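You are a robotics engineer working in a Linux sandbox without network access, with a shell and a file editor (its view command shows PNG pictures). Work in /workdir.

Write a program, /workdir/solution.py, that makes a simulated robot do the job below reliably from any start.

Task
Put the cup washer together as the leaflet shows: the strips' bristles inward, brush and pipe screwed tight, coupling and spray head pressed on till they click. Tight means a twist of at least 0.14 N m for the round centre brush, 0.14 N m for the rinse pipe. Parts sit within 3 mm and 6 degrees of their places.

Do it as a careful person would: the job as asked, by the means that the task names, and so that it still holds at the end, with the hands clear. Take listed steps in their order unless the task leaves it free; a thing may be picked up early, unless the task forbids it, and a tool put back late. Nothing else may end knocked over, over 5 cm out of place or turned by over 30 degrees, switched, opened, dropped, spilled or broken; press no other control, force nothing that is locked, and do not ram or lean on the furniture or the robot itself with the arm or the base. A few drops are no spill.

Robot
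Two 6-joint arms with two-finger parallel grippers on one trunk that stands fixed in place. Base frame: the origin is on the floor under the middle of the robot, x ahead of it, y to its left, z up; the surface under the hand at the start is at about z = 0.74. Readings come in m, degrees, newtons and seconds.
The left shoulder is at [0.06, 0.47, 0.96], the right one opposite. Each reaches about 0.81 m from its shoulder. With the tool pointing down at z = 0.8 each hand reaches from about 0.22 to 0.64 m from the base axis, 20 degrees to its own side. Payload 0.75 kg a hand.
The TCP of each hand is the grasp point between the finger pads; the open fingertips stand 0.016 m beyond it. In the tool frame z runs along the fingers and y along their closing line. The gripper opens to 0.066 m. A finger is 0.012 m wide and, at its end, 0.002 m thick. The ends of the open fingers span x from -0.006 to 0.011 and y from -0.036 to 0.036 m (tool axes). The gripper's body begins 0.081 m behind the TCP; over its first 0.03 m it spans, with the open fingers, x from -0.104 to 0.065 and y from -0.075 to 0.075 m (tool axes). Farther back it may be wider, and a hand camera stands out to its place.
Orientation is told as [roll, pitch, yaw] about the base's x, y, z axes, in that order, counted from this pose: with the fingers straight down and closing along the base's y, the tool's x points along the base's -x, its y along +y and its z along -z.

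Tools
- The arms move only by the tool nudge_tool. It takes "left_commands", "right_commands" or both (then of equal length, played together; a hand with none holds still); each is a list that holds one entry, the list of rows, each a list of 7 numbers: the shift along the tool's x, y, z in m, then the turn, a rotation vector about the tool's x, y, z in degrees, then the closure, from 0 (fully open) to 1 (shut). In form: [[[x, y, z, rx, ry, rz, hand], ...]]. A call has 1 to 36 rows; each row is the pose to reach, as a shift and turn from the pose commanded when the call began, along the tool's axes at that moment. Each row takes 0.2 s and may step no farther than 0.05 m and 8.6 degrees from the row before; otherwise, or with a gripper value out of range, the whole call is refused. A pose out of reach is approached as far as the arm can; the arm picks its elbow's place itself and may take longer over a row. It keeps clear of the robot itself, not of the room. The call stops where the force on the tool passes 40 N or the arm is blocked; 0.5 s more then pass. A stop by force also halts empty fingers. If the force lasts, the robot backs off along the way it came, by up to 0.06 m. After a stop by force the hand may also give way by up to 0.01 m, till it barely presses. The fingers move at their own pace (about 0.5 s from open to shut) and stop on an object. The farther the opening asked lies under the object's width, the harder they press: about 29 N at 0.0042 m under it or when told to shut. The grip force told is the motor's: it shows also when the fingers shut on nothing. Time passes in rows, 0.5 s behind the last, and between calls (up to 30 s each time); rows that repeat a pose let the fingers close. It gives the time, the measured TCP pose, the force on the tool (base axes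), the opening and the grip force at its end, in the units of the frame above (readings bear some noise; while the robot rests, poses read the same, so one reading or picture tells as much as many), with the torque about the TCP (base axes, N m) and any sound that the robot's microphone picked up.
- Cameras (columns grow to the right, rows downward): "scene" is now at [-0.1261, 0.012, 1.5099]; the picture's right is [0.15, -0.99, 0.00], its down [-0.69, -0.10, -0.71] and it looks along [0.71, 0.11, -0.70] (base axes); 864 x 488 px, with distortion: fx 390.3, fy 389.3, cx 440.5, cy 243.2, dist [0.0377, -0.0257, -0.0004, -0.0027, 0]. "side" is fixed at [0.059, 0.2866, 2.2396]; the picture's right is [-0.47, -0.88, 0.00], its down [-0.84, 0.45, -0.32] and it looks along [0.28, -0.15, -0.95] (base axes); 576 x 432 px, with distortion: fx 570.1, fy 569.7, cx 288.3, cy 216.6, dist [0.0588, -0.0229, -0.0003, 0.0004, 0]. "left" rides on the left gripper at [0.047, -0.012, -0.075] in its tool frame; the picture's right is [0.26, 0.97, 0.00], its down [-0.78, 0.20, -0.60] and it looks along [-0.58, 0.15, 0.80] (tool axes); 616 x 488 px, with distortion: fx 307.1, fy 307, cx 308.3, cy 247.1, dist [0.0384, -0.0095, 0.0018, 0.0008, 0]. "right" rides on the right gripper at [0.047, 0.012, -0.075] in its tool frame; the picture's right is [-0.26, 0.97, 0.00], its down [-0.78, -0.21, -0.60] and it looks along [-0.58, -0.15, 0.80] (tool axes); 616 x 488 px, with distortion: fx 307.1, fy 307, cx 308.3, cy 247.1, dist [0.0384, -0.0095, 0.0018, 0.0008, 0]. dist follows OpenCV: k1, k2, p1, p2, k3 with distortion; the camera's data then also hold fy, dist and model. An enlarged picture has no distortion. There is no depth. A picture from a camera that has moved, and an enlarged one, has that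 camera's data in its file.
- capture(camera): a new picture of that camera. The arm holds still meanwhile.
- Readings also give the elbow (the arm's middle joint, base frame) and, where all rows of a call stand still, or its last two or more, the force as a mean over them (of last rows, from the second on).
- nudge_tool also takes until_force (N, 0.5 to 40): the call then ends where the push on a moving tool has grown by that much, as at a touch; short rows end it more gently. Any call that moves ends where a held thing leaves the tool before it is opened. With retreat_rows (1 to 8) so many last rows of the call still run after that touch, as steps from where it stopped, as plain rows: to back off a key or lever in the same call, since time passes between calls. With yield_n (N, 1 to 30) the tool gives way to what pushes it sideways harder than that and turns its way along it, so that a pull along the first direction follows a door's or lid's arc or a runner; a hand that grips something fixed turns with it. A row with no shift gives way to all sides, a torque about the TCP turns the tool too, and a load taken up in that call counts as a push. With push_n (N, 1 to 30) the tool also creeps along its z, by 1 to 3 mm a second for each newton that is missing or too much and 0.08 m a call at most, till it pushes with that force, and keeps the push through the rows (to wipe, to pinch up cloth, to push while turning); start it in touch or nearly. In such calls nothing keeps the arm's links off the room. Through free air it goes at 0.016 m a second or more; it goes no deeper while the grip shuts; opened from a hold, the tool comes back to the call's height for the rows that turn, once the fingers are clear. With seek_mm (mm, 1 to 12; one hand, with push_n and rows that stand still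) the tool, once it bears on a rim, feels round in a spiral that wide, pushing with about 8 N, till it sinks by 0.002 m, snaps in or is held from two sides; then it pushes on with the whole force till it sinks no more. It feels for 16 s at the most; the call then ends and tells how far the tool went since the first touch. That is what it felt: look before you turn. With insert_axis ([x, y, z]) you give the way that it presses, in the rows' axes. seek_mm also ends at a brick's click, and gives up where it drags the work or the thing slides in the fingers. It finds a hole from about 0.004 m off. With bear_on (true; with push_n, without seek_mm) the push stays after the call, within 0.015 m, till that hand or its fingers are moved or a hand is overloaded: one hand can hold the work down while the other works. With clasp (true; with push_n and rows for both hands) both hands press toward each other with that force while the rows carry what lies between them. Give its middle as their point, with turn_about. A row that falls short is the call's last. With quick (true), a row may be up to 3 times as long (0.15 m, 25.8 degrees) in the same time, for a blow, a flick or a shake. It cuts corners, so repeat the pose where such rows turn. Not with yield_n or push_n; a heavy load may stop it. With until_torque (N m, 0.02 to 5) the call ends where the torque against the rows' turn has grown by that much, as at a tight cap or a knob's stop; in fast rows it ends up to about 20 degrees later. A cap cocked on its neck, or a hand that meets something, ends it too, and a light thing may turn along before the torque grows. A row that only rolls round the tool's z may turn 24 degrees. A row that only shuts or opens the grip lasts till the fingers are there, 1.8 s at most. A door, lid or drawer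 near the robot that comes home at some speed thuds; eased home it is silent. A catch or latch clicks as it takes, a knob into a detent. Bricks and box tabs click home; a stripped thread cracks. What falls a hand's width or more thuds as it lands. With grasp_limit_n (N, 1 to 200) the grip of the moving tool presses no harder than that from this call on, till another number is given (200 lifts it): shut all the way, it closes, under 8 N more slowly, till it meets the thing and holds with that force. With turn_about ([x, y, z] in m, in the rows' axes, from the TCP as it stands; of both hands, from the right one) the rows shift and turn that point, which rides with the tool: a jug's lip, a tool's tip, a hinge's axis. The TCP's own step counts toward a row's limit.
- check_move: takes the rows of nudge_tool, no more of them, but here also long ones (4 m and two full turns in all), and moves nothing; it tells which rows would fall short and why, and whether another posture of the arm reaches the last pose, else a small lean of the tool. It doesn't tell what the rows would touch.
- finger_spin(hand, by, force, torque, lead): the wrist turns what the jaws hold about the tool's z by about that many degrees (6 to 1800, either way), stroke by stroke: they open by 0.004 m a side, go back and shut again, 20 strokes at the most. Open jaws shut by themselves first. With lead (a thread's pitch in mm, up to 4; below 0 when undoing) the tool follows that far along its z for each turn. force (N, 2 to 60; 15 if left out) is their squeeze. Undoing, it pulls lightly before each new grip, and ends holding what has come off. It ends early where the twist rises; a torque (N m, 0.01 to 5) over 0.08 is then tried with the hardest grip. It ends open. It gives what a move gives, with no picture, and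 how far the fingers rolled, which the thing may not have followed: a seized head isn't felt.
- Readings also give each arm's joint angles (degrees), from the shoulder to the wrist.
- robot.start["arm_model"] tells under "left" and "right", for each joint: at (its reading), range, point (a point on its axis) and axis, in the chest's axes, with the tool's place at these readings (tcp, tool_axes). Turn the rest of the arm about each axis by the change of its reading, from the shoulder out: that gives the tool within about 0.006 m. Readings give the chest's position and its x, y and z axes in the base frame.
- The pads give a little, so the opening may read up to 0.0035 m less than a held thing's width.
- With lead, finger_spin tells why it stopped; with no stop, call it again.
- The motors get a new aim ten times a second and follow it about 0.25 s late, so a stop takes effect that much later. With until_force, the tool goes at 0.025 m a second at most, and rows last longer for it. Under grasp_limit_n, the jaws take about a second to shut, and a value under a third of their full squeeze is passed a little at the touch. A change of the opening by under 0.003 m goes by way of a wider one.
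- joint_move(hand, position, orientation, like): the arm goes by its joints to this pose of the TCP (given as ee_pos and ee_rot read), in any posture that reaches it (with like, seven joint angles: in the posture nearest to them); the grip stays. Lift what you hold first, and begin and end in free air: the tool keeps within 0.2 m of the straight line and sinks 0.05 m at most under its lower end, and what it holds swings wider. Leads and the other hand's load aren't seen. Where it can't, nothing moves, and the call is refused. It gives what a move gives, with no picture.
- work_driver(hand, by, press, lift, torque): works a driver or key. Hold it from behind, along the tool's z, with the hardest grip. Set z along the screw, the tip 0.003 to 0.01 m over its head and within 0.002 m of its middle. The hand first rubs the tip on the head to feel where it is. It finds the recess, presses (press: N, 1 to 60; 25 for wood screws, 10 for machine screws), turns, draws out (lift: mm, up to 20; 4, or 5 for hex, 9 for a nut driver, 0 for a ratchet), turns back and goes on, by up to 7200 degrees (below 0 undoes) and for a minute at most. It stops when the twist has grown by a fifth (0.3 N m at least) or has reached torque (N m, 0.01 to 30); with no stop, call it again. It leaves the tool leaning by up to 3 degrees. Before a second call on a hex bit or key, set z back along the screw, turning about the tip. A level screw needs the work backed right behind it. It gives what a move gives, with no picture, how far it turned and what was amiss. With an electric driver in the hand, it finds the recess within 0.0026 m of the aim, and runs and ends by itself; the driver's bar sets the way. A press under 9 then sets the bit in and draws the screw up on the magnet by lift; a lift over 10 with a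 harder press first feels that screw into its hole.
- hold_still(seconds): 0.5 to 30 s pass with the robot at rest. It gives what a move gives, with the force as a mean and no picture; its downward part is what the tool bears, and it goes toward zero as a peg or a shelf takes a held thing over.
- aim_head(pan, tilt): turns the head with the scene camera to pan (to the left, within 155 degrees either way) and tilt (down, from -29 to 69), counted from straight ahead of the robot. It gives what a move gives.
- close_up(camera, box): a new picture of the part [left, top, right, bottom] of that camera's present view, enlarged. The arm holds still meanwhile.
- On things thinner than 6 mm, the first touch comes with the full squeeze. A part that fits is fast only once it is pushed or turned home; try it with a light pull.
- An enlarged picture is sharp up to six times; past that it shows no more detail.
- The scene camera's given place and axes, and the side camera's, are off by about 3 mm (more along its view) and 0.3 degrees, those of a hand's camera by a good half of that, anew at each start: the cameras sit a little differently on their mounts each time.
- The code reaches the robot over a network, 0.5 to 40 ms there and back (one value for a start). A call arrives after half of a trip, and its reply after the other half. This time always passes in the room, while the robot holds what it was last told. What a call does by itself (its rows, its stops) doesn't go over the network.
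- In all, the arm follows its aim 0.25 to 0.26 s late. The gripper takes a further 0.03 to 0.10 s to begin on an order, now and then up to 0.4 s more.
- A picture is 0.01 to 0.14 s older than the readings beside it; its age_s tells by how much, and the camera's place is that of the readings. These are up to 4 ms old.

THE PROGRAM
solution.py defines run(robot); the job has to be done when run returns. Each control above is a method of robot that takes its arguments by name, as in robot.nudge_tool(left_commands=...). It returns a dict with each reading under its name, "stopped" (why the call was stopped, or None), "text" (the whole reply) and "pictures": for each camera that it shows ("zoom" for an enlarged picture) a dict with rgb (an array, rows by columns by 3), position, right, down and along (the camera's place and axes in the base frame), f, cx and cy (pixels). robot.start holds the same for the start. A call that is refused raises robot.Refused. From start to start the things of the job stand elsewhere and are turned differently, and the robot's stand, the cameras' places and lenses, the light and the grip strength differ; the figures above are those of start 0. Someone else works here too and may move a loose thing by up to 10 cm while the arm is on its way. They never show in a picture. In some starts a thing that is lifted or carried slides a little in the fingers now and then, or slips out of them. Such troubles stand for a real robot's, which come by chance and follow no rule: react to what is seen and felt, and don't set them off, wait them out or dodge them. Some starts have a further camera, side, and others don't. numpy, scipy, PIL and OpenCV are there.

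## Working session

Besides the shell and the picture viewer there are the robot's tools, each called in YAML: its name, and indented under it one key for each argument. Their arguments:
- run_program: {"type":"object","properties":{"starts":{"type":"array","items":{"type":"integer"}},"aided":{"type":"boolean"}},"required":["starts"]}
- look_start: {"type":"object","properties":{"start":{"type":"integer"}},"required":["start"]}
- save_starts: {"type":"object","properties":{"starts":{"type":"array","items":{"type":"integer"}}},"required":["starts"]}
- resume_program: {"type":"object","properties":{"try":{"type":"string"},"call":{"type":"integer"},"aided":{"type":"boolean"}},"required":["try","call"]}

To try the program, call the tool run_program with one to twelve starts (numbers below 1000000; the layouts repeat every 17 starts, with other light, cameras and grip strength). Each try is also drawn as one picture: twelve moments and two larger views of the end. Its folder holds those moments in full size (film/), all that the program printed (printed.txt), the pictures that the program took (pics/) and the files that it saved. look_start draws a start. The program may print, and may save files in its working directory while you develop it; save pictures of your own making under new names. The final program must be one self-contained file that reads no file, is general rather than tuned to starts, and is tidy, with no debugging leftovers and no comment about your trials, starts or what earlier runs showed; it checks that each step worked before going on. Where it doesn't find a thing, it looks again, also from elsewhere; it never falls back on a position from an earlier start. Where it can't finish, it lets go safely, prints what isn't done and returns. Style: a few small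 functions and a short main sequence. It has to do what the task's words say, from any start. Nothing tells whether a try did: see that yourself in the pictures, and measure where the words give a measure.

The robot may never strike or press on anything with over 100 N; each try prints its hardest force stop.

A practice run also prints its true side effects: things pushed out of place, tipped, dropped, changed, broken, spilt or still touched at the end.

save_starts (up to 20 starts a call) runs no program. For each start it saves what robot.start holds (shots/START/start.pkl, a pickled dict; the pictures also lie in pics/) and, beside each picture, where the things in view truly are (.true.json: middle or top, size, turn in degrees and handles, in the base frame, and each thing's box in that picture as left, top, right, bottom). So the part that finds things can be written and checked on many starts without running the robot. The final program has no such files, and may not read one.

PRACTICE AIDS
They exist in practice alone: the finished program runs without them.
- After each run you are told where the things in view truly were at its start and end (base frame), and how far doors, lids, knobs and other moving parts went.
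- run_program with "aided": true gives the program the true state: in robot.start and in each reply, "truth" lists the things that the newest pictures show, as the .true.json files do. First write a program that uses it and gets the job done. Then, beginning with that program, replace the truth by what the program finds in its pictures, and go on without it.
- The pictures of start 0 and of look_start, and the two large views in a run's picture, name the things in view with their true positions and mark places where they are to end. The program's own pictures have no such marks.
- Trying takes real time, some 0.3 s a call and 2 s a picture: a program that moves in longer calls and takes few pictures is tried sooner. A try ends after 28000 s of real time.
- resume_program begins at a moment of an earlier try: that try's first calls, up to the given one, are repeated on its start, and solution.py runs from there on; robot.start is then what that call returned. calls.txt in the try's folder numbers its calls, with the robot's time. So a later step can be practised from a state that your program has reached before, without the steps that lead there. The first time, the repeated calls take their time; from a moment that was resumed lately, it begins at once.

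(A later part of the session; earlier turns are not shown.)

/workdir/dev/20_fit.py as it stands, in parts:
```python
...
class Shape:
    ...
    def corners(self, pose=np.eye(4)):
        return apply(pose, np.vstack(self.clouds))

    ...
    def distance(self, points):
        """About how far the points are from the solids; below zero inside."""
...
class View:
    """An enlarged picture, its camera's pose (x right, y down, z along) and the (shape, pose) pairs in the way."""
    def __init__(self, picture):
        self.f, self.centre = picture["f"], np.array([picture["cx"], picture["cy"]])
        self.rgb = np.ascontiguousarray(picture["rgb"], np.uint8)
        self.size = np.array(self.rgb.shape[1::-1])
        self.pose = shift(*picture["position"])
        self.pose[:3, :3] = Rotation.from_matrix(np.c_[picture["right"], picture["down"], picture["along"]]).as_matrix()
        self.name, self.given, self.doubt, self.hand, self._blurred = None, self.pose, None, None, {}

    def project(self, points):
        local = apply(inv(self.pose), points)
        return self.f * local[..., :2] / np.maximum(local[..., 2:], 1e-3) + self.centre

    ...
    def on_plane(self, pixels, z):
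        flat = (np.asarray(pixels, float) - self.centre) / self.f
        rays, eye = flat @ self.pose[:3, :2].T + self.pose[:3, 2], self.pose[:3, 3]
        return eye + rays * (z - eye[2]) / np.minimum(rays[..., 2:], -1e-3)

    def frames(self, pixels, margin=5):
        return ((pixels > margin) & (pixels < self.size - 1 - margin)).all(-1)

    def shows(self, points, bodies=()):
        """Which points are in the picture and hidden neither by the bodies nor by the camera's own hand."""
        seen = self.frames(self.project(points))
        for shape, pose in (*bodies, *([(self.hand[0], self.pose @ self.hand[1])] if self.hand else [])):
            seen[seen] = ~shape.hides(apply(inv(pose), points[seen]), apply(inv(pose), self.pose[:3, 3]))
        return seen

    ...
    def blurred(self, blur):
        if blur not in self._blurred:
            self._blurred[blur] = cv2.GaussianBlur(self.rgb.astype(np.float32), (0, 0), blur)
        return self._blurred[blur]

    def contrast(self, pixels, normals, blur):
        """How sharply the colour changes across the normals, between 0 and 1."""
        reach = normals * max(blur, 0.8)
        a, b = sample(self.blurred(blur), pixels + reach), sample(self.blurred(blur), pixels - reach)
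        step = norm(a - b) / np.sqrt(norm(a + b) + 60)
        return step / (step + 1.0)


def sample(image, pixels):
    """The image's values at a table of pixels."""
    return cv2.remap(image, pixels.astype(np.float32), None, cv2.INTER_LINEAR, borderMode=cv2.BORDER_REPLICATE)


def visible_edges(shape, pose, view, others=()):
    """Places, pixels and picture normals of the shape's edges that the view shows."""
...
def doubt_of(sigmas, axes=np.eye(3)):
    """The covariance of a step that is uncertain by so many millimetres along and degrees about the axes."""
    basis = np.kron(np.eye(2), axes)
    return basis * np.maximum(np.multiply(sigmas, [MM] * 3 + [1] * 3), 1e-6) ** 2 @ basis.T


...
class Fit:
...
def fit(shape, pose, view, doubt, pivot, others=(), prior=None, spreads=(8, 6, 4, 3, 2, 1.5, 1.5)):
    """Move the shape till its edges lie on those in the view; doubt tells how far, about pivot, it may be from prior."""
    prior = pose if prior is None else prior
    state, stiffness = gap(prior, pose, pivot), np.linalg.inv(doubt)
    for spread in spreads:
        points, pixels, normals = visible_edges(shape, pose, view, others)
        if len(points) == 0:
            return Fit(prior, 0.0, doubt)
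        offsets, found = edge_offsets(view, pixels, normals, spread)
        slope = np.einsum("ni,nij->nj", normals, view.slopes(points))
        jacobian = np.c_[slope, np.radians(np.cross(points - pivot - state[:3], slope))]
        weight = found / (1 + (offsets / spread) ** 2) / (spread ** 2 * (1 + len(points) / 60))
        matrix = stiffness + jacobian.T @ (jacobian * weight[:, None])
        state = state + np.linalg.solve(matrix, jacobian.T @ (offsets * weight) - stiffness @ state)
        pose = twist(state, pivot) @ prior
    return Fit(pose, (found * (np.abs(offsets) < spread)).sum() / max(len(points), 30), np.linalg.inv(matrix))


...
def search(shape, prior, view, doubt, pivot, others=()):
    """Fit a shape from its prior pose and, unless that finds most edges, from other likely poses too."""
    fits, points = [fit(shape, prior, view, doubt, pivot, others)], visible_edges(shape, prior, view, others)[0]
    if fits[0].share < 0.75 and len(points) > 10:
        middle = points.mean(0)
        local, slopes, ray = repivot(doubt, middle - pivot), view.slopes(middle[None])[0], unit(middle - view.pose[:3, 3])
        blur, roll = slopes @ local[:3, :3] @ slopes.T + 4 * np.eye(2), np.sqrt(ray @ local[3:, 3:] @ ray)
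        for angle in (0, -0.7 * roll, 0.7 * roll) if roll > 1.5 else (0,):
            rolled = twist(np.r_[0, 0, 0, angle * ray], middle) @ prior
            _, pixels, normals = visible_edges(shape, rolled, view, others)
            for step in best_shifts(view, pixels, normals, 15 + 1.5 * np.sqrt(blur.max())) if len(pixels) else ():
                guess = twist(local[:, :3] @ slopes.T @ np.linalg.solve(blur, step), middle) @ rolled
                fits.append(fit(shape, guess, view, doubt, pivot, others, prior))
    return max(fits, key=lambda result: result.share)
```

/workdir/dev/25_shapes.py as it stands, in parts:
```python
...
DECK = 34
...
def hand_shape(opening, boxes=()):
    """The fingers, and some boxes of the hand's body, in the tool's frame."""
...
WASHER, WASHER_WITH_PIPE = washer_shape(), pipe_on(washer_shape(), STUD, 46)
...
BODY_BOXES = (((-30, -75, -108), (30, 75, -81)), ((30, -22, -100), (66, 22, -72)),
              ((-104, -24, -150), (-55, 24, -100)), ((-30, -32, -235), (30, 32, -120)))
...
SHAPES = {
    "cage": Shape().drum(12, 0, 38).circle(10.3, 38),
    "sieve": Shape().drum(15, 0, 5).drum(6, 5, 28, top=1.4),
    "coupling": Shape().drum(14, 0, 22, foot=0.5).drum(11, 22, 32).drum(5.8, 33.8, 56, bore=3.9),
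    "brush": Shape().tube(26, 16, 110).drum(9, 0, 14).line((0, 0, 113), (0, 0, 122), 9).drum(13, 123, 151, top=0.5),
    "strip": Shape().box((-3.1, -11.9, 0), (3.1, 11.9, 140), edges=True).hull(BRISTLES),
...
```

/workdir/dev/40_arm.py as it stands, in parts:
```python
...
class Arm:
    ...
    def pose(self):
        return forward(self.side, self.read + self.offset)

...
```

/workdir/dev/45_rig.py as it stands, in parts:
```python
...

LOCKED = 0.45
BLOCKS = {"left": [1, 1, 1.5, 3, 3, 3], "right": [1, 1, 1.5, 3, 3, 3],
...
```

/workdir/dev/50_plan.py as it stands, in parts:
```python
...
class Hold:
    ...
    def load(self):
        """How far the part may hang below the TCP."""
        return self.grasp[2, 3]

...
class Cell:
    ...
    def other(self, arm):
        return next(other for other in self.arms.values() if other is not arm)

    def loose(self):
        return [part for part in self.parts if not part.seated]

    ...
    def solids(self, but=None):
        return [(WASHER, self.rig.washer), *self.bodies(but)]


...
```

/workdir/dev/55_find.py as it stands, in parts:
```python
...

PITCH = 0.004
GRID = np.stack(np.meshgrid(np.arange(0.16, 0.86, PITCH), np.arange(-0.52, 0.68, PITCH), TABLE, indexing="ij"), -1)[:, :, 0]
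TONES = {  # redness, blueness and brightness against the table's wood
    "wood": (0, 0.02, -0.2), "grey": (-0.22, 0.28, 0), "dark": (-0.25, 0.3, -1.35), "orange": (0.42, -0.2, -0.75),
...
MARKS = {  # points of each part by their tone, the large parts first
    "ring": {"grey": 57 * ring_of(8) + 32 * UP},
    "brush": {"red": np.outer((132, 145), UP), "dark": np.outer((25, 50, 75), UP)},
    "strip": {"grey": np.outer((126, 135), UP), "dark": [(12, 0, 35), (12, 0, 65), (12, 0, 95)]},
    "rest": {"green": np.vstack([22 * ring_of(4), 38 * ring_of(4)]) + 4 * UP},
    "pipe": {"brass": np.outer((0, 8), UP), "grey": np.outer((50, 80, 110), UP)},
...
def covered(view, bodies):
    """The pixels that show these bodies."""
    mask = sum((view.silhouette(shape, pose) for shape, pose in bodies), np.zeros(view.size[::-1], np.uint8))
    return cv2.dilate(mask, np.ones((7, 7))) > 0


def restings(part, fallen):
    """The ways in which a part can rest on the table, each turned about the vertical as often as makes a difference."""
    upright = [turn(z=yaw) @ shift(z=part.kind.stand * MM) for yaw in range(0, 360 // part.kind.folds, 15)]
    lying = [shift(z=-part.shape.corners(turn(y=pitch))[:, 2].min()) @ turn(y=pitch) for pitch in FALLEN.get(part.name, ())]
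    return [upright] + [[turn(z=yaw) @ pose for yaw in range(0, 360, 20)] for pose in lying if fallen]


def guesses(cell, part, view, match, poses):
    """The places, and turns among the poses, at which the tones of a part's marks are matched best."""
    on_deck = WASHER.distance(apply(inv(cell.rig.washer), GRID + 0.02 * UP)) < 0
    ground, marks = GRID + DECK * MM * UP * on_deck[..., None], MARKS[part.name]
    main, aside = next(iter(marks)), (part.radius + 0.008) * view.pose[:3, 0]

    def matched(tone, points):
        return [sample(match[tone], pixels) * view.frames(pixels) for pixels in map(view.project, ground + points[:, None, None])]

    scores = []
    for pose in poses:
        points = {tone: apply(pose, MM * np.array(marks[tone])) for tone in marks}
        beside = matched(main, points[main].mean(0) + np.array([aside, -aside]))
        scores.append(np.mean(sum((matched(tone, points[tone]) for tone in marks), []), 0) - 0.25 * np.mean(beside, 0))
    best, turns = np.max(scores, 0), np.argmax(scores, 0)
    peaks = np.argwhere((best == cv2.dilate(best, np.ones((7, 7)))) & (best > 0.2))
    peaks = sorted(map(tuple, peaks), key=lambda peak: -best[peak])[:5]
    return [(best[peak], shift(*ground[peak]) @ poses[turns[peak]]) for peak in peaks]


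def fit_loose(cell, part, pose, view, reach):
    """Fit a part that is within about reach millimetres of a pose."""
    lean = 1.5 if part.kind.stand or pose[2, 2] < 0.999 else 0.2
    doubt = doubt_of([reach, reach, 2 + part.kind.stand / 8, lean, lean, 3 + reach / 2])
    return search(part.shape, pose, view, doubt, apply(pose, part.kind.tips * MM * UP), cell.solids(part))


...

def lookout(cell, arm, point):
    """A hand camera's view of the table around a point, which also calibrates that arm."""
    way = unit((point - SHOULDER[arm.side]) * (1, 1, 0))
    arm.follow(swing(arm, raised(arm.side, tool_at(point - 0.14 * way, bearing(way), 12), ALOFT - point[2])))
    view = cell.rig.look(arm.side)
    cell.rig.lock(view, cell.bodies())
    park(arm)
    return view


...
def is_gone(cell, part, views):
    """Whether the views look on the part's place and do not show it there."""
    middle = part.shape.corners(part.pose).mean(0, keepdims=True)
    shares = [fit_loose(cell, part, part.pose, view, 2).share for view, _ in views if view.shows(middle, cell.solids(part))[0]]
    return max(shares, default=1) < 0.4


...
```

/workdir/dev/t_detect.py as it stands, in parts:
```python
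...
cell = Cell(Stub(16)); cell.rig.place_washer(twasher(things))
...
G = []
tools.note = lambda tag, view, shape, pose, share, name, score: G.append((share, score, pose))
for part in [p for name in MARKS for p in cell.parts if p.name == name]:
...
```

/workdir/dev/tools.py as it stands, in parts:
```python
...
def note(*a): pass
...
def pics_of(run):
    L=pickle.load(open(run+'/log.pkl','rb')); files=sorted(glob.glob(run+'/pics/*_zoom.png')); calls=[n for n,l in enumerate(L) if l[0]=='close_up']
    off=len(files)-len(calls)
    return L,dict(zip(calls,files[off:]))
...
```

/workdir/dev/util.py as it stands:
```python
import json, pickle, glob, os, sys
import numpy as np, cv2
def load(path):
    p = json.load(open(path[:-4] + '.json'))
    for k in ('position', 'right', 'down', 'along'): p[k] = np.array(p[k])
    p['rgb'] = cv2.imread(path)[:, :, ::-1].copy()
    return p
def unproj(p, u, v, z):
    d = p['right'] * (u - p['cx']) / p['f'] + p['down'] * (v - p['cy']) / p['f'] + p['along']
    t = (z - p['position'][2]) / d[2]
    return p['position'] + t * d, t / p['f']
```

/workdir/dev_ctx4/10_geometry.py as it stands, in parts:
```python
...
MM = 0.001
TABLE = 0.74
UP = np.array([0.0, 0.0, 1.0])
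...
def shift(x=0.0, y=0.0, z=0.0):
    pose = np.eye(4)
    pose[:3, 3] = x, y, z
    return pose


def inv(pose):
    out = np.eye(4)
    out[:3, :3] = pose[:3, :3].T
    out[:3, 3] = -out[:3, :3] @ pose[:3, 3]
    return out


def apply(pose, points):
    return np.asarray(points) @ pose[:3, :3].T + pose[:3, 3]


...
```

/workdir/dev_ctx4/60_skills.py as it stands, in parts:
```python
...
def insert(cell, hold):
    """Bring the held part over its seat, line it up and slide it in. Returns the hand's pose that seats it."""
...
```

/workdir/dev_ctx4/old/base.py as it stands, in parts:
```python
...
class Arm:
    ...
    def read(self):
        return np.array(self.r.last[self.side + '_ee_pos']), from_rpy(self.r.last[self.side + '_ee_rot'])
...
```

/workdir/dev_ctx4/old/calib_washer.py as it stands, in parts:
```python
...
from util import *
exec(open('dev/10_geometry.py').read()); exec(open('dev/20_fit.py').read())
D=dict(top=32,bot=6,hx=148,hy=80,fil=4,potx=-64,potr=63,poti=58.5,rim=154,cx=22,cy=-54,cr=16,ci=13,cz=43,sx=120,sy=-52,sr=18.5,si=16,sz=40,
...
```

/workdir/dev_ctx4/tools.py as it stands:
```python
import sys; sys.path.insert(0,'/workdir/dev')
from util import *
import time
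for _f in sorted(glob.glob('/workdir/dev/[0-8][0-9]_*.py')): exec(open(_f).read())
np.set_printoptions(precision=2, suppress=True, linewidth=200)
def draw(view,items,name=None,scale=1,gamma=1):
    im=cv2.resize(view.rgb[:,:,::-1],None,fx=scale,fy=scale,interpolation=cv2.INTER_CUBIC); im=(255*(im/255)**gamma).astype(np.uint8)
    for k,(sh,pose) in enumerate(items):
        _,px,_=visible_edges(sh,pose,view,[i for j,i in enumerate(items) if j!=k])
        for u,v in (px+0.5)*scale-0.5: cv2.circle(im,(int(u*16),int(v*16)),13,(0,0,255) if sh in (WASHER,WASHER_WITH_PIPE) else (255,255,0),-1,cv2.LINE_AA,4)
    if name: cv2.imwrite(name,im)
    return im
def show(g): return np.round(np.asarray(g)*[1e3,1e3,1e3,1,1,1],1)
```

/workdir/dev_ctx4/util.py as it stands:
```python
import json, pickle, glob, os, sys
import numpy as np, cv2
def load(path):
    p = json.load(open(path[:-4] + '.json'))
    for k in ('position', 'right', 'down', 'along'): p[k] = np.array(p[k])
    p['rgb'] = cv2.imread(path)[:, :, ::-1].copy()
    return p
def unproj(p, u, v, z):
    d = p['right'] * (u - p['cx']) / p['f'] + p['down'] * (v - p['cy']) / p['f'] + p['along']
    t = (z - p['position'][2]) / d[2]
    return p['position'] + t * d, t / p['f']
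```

View /workdir/view/a.png

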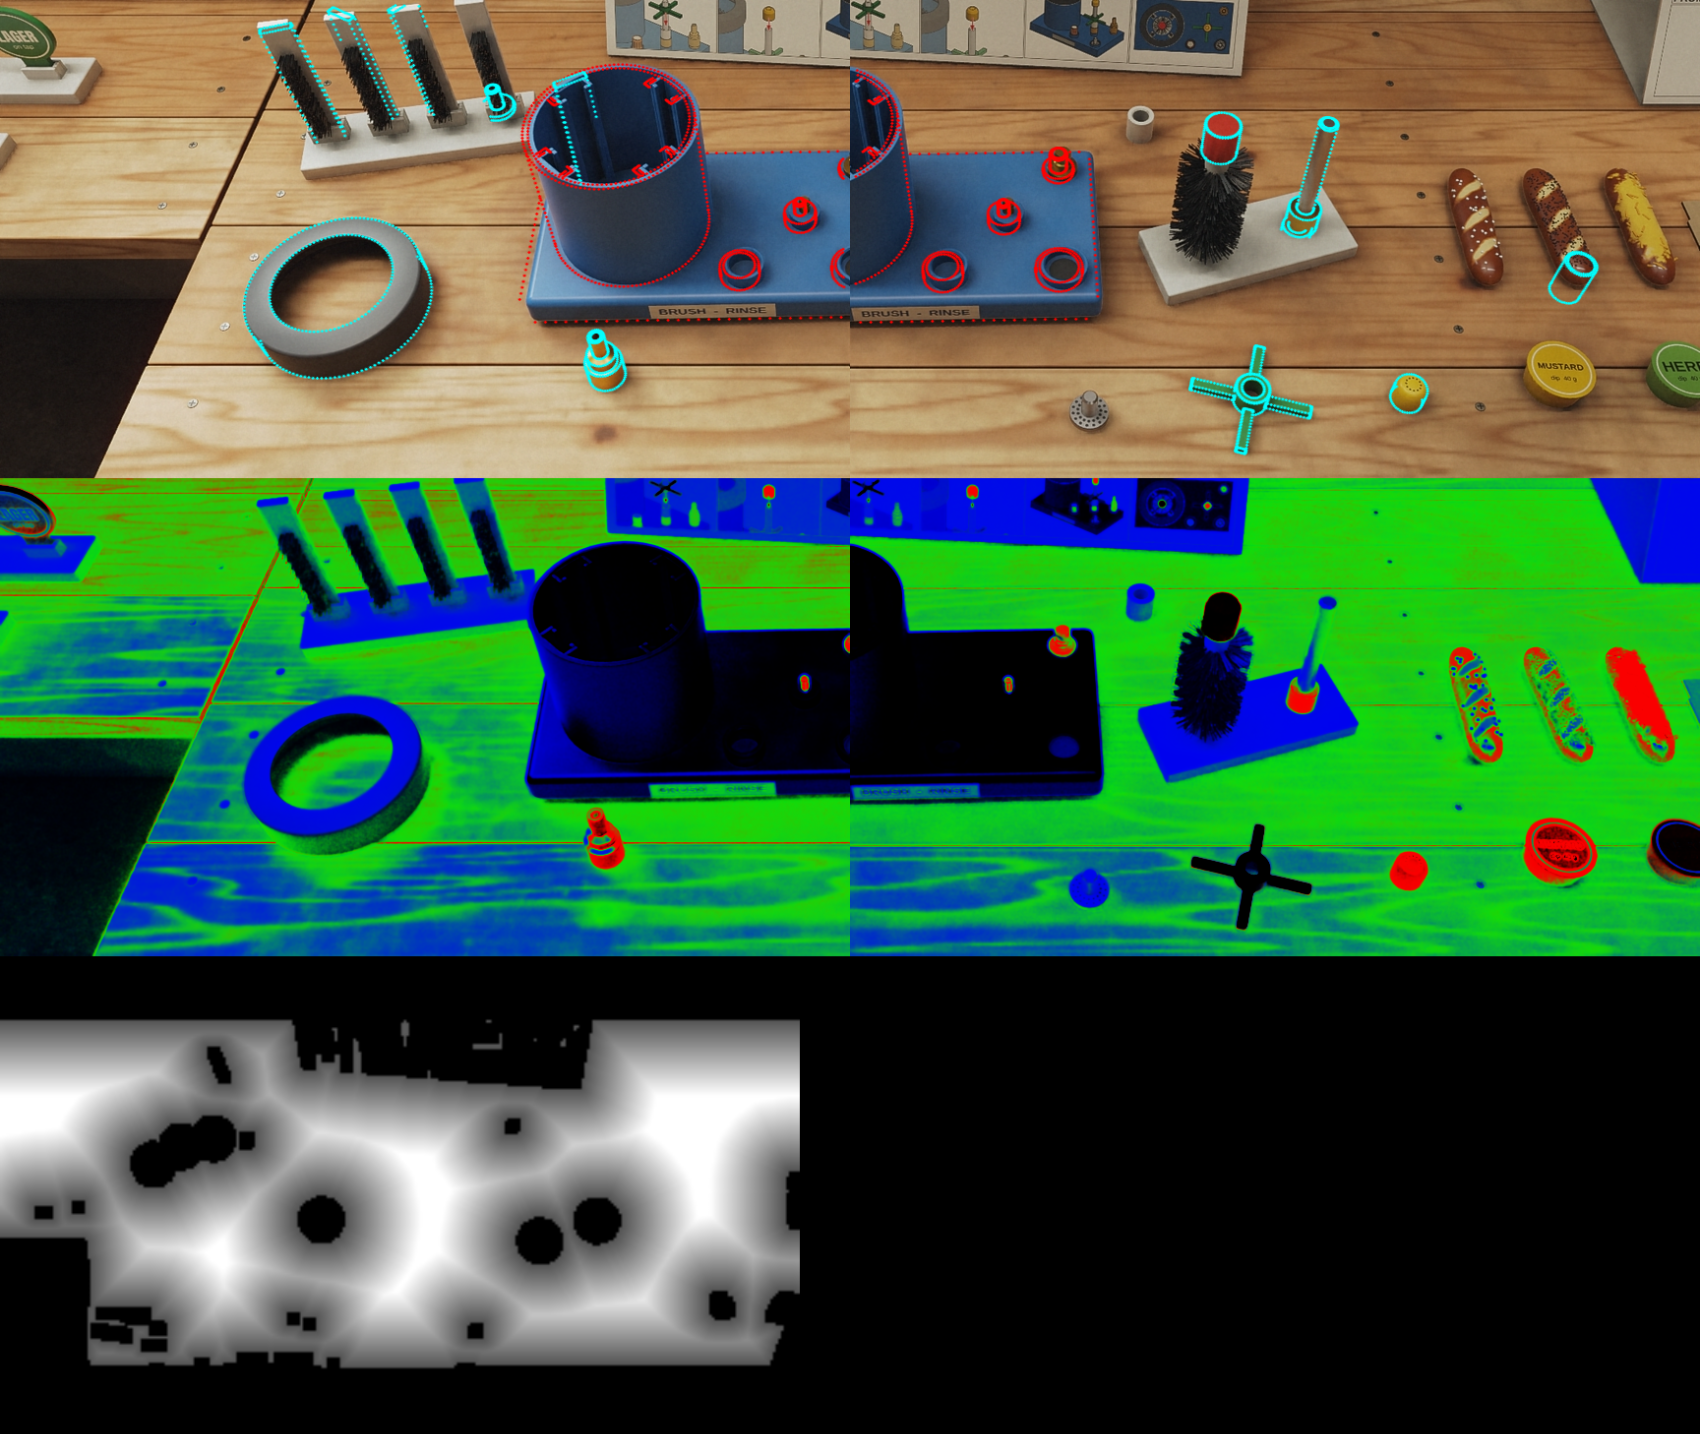

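```bash
cd /workdir && python3 - <<'E'
def sub(path, old, new, count=1):
    s = open(path).read(); assert old in s, (path, old); open(path, 'w').write(s.replace(old, new, count))
sub('dev/20_fit.py', '''    def contrast(self''', '''    def agreement(self, pixels, normals, blur=1.0):
        """Near 1 where a clear edge with that normal lies, about 0 on plain or patterned ground."""
        if blur not in self._slants:
            dy, dx = np.gradient(np.sqrt(self.blurred(1.0) + 15), axis=(0, 1))
            slant = np.dstack([(dx * dx - dy * dy).sum(-1), 2 * (dx * dy).sum(-1)])
            slant = slant / ((dx * dx + dy * dy).sum(-1, keepdims=True) + 0.03)
            self._slants[blur] = cv2.GaussianBlur(slant, (0, 0), blur - 0.5)
        x, y = np.moveaxis(normals, -1, 0)
        return (sample(self._slants[blur], pixels) * np.stack([x * x - y * y, 2 * x * y], -1)).sum(-1) * self.frames(pixels)

    def contrast(self''')
sub('dev/20_fit.py', '''self.name, self.given, self.doubt, self.hand, self._blurred = None, self.pose, None, None, {}''', '''self.name, self.given, self.doubt, self.hand, self._blurred, self._slants = None, self.pose, None, None, {}, {}''')
E
cat > /tmp/t1.py <<'E'
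import sys; sys.path.insert(0,'/workdir/dev')
from tools import *
run='runs/017_start33'; L,files=pics_of(run); N=pickle.load(open(run+'/notes.pkl','rb')); out={}
rng=np.random.default_rng(0)
def agree(shape,pose,v,others=()):
    _,px,n=visible_edges(shape,pose,v,others)
    return v.agreement(px[None],n[None]).sum()/max(len(px),30) if len(px) else 0
for nt in N:
    v=View(load(files[nt['n']])); v.pose=nt['cam']
    if nt['hand'] is not None: v.hand=hand_shape(nt['width']),nt['hand']
    part=(SHAPES[nt['name']],nt['pose'])
    if nt['tag'] in('lock','far'): sh,pose,oth,key=WASHER,nt['extra'][0],[part],nt['tag']
    else: sh,pose,oth,key=*part,([(WASHER,nt['extra'][0]),(hand_shape(nt['extra'][3],BODY_BOXES),nt['extra'][2])] if nt['tag']=='both' else []),nt['tag']+' '+nt['name']
    bad=fit(sh,shift(0.03,0.02)@pose,v,doubt_of([2,2,2,1,1,1]),pose[:3,3],oth)
    out.setdefault(key,[]).append((nt['share'],agree(sh,pose,v,oth),bad.share,agree(sh,bad.pose,v,oth)))
for k,a in sorted(out.items()):
    a=np.array(a); print(f'{k:14}',len(a),*[np.percentile(a[:,i],[0,20,50,100]) for i in range(4)])
E
python3 /tmp/t1.py
```

```text
both cage      6 [0.66 0.72 0.76 0.84] [0.62 0.76 0.78 0.81] [0.   0.   0.1  0.25] [0.   0.   0.01 0.11]
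both coupling  26 [0.   0.   0.77 0.86] [0.   0.   0.59 0.77] [0.   0.18 0.2  0.4 ] [-0.14  0.    0.04  0.23]
both sieve     14 [0.63 0.73 0.81 0.9 ] [0.35 0.49 0.59 0.67] [0.   0.   0.05 0.19] [-0.03  0.    0.    0.1 ]
both strip     20 [0.48 0.78 0.87 0.96] [0.07 0.56 0.76 0.88] [0.22 0.32 0.38 0.75] [-0.09  0.04  0.07  0.51]
far            72 [0.   0.71 0.82 0.97] [-0.    0.28  0.47  0.9 ] [0.16 0.2  0.23 0.58] [-0.06 -0.03  0.    0.35]
held cage      3 [0.49 0.51 0.53 0.57] [0.51 0.54 0.59 0.59] [0.13 0.14 0.15 0.17] [0.   0.01 0.02 0.03]
held coupling  14 [0.29 0.65 0.74 0.81] [0.22 0.47 0.55 0.64] [0.38 0.46 0.52 0.63] [0.24 0.32 0.35 0.56]
held pipe      1 [0.23 0.23 0.23 0.23] [0.12 0.12 0.12 0.12] [0.26 0.26 0.26 0.26] [0.01 0.01 0.01 0.01]
held sieve     7 [0.78 0.84 0.86 0.88] [0.7  0.72 0.74 0.75] [0. 0. 0. 0.] [-0.06 -0.06 -0.05 -0.02]
held strip     12 [0.27 0.63 0.8  0.94] [0.21 0.58 0.77 0.88] [0.16 0.17 0.37 0.59] [-0.16 -0.08  0.13  0.32]
lock           36 [0.25 0.63 0.69 0.96] [0.04 0.49 0.63 0.91] [0.09 0.14 0.2  0.32] [-0.08 -0.02  0.02  0.09]
spot brush     2 [0.44 0.46 0.47 0.5 ] [0.38 0.38 0.4  0.41] [0.22 0.23 0.24 0.26] [-0.01 -0.    0.01  0.03]
spot cage      2 [0.34 0.36 0.39 0.44] [0.4  0.4  0.41 0.43] [0.07 0.07 0.08 0.09] [-0.03 -0.03 -0.03 -0.02]
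spot coupling  2 [0.75 0.75 0.76 0.77] [0.72 0.72 0.72 0.73] [0.17 0.18 0.2  0.22] [-0.08 -0.07 -0.06 -0.04]
spot pipe      2 [0.92 0.92 0.93 0.93] [0.89 0.89 0.89 0.89] [0.24 0.25 0.27 0.29] [0.11 0.11 0.11 0.11]
spot sieve     2 [0.89 0.89 0.9  0.91] [0.79 0.79 0.8  0.8 ] [0.19 0.19 0.2  0.21] [-0.05 -0.02  0.02  0.08]
spot strip     8 [0.77 0.83 0.86 0.94] [0.62 0.65 0.67 0.78] [0.15 0.19 0.28 0.49] [-0.04  0.02  0.03  0.44]
```

```bash
cd /workdir && sed -i "s/sh,pose,oth,key=WASHER,nt\['extra'\]\[0\],\[part\],nt\['tag'\]/sh,pose,oth,key=WASHER,nt['extra'][0],[part]+([(hand_shape(nt['extra'][3],BODY_BOXES),nt['extra'][2])] if nt['tag']=='far' else []),nt['tag']+L[nt['n']][1]['camera'][0]/" /tmp/t1.py && sed -i 's/keepdims=True) + 0.03)/keepdims=True) + 0.012)/' dev/20_fit.py && python3 /tmp/t1.py | grep "far\|lock\|cage\|brush"
```

```text
both cage      6 [0.66 0.72 0.76 0.84] [0.67 0.8  0.81 0.84] [0.   0.   0.1  0.25] [-0.01  0.    0.    0.11]
farl           7 [0.7  0.72 0.74 0.74] [0.58 0.58 0.59 0.6 ] [0.16 0.16 0.16 0.18] [0.01 0.02 0.02 0.04]
farr           29 [0.   0.71 0.82 0.97] [0.   0.29 0.33 0.9 ] [0.18 0.22 0.25 0.58] [-0.04 -0.01  0.07  0.36]
fars           36 [0.2  0.69 0.84 0.97] [0.01 0.5  0.68 0.91] [0.16 0.2  0.22 0.32] [-0.06 -0.03 -0.01  0.12]
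held cage      3 [0.49 0.51 0.53 0.57] [0.55 0.58 0.62 0.63] [0.13 0.14 0.15 0.17] [0.01 0.02 0.03 0.05]
lockl          29 [0.25 0.61 0.68 0.96] [0.05 0.5  0.65 0.92] [0.11 0.18 0.2  0.32] [-0.06  0.01  0.03  0.13]
lockr          7 [0.68 0.7  0.73 0.75] [0.68 0.69 0.7  0.72] [0.09 0.1  0.11 0.15] [-0.09 -0.08 -0.06 -0.01]
spot brush     2 [0.44 0.46 0.47 0.5 ] [0.4  0.4  0.42 0.44] [0.22 0.23 0.24 0.26] [-0.02 -0.01  0.01  0.04]
spot cage      2 [0.34 0.36 0.39 0.44] [0.46 0.46 0.47 0.48] [0.07 0.07 0.08 0.09] [-0.04 -0.04 -0.03 -0.02]
```

```bash
cd /workdir && python3 - <<'E'
def sub(path, old, new, count=1):
    s = open(path).read(); assert old in s, (path, old); open(path, 'w').write(s.replace(old, new, count))
sub('dev/20_fit.py', '''    return Fit(pose, (found * (np.abs(offsets) < spread)).sum() / max(len(points), 30), np.linalg.inv(matrix))''',
'''    matches = 0.4 * found * (np.abs(offsets) < spread) + 0.6 * view.agreement(pixels[None], normals[None])[0]
    return Fit(pose, matches.sum() / max(len(points), 30), np.linalg.inv(matrix))''')
sub('dev/20_fit.py', 'keepdims=True) + 0.012)', 'keepdims=True) + 0.02)')
sub('dev/20_fit.py', 'fits[0].share < 0.75', 'fits[0].share < 0.65')
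sub('dev/45_rig.py', 'LOCKED = 0.45', 'LOCKED = 0.38')
s = open('dev/55_find.py').read()
a, b = s.index('def guesses('), s.index('def lookout(')
s = s[:a] + '''def tone_score(part, view, match, pose, places):
    """How well the tones at a part's marks, and not those beside it, match for a pose shifted to each place."""
    def matched(tone, points):
        pixels = view.project(places + points[:, None, None])
        return np.array([sample(match[tone], table) for table in pixels]) * view.frames(pixels)

    marks = {tone: apply(pose, MM * np.array(points)) for tone, points in MARKS[part.name].items()}
    main, aside = next(iter(marks)), (part.radius + 0.008) * view.pose[:3, 0]
    beside = matched(main, marks[main].mean(0) + np.array([aside, -aside]))
    return np.vstack([matched(tone, points) for tone, points in marks.items()]).mean(0) - 0.25 * beside.mean(0)


def edge_score(part, view, pose, places):
    """How well the part's edges match for a pose shifted to each place."""
    middle = view.on_plane(view.size / 2, TABLE)
    points, _, normals = visible_edges(part.shape, shift(*middle) @ pose, view)
    pick = np.linspace(0, len(points), 50, endpoint=False).astype(int)
    return view.agreement(view.project(places[:, None] + points[pick] - middle), normals[pick], 2.0).mean(1) if len(points) else 0


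def guesses(cell, part, view, match, poses):
    """A few places on the table or the washer's deck, with a turn among the poses, where the part may be."""
    on_deck = WASHER.distance(apply(inv(cell.rig.washer), GRID + 0.02 * UP)) < 0
    ground = GRID + DECK * MM * UP * on_deck[..., None]
    scores = np.zeros((len(poses), *GRID.shape[:2]))
    for score, pose in zip(scores, poses):
        tones = tone_score(part, view, match, pose, ground)
        likely = tones >= max(np.percentile(tones, 96), min(tones.max(), 0.2))
        score[likely] = tones[likely] + 2 * edge_score(part, view, pose, ground[likely][:30000])
    best, turns = scores.max(0), scores.argmax(0)
    peaks = map(tuple, np.argwhere((best == cv2.dilate(best, np.ones((7, 7)))) & (best > 0.3)))
    return [shift(*ground[peak]) @ poses[turns[peak]] for peak in sorted(peaks, key=lambda peak: -best[peak])[:4]]


def loose_doubt(part, pose, reach):
    """The doubt and the pivot for fitting a loose part that is within about reach millimetres of a pose."""
    lean = 1.5 if part.kind.stand or pose[2, 2] < 0.999 else 0.2
    return doubt_of([reach, reach, 1.5 + part.kind.stand / 8, lean, lean, 6]), apply(pose, part.kind.tips * MM * UP)


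def recognise(cell, part, pose, view, match):
    """Fit a loose part near a pose. Returns how sure that is, by its edges and tones, and the fitted pose."""
    found = fit(part.shape, pose, view, *loose_doubt(part, pose, 4), cell.solids(part), spreads=(5, 4, 3, 2, 1.5, 1.5))
    tones = tone_score(part, view, match, found.pose, np.zeros((1, 1, 3))).item()
    shown = view.shows(part.shape.corners(found.pose), cell.solids(part)).mean()
    note("guess", view, part.shape, found.pose, found.share, part.name, tones, shown)
    return found.share * min(1.5 * shown, 1) + min(tones, 0.6) / 2, found.pose


def detect(cell, part, views, fallen):
    """The pose of a part in one of the (view, likeness) pairs; or None."""
    found, known = [], [(other.shape, other.pose) for other in cell.loose() if other.pose is not None]
    for view, match in views:
        taken = covered(view, known)
        match = {tone: np.where(taken, np.minimum(match[tone], 0.25), match[tone]) for tone in MARKS[part.name]}
        for poses in restings(part, fallen):
            found += [recognise(cell, part, pose, view, match) for pose in guesses(cell, part, view, match, poses)]
    score, pose = max(found, key=lambda option: option[0], default=(0, None))
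    return pose if score > SURE else None


''' + s[b:]
s = s.replace('''    shares = [fit_loose(cell, part, part.pose, view, 2).share for view, _ in views if view.shows(middle, cell.solids(part))[0]]
    return max(shares, default=1) < 0.4''', '''    scores = [recognise(cell, part, part.pose, *pair)[0] for pair in views if pair[0].shows(middle, cell.solids(part))[0]]
    return max(scores, default=1) < SURE - 0.1''').replace('PITCH = 0.004\n', 'PITCH = 0.004\nSURE = 0.72\n').replace('[:30000]', '')
open('dev/55_find.py', 'w').write(s)
sub('dev/t_detect.py', 'name, score: G.append((share, score, pose))', 'name, score, shown: G.append((share * min(1.5 * shown, 1), min(score, 0.6), pose))')
E
python3 dev/t_detect.py
```

```text
ring      0.4s 4.5 0.93/0.60* 0.34/0.49 0.34/0.45 0.35/0.36 0.30/0.41 0.26/0.44 0.25/0.46
brush     0.2s 3.6 0.75/0.60* 0.46/0.53 0.41/0.47 0.39/0.50 0.44/0.33 0.29/0.55 0.32/0.43
strip     1.4s 5.8 0.76/0.60* 0.73/0.60 0.72/0.60* 0.68/0.60* 0.16/0.45 0.24/0.20 0.14/0.39
strip     1.4s 8.1 0.73/0.60 0.72/0.60* 0.68/0.60* 0.50/0.60 0.16/0.45 0.24/0.20 0.14/0.39
strip     1.4s 6.9 0.72/0.60* 0.68/0.60* 0.50/0.60 0.51/0.53 0.16/0.45 0.24/0.20 0.14/0.39
strip     1.4s 7.5 0.68/0.60* 0.50/0.60 0.51/0.53 0.47/0.25* 0.16/0.45 0.24/0.20 0.14/0.39
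rest      0.6s 3.3 0.79/0.60* 0.21/0.48 0.20/0.48 0.23/0.32
pipe      0.3s 4.6 0.81/0.47* 0.38/0.31 0.25/0.55 0.19/0.56 0.17/0.58 0.22/0.37 0.05/0.47
coupling  0.3s 4.2 0.80/0.10* 0.41/0.46 0.44/0.24 0.38/0.35 0.34/0.24 0.33/0.20 0.30/0.25
cage      0.3s False 0.39/0.38 0.27/0.55 0.25/0.60 0.35/0.21 0.25/0.38 0.33/0.22 0.28/0.22
head      0.2s 3.5 0.85/0.60* 0.51/0.55 0.50/0.48 0.22/0.60 0.29/0.02 0.02/0.24 0.11/0.00
sieve     0.3s 3.6 0.71/0.60* 0.41/0.60 0.32/0.60 0.31/0.59 0.31/0.58 0.29/0.60 0.21/0.60
sleeve    0.2s 4.1 0.92/0.60* 0.41/0.58 0.39/0.60 0.41/0.53 0.37/0.60 0.31/0.60 0.00/0.60
```

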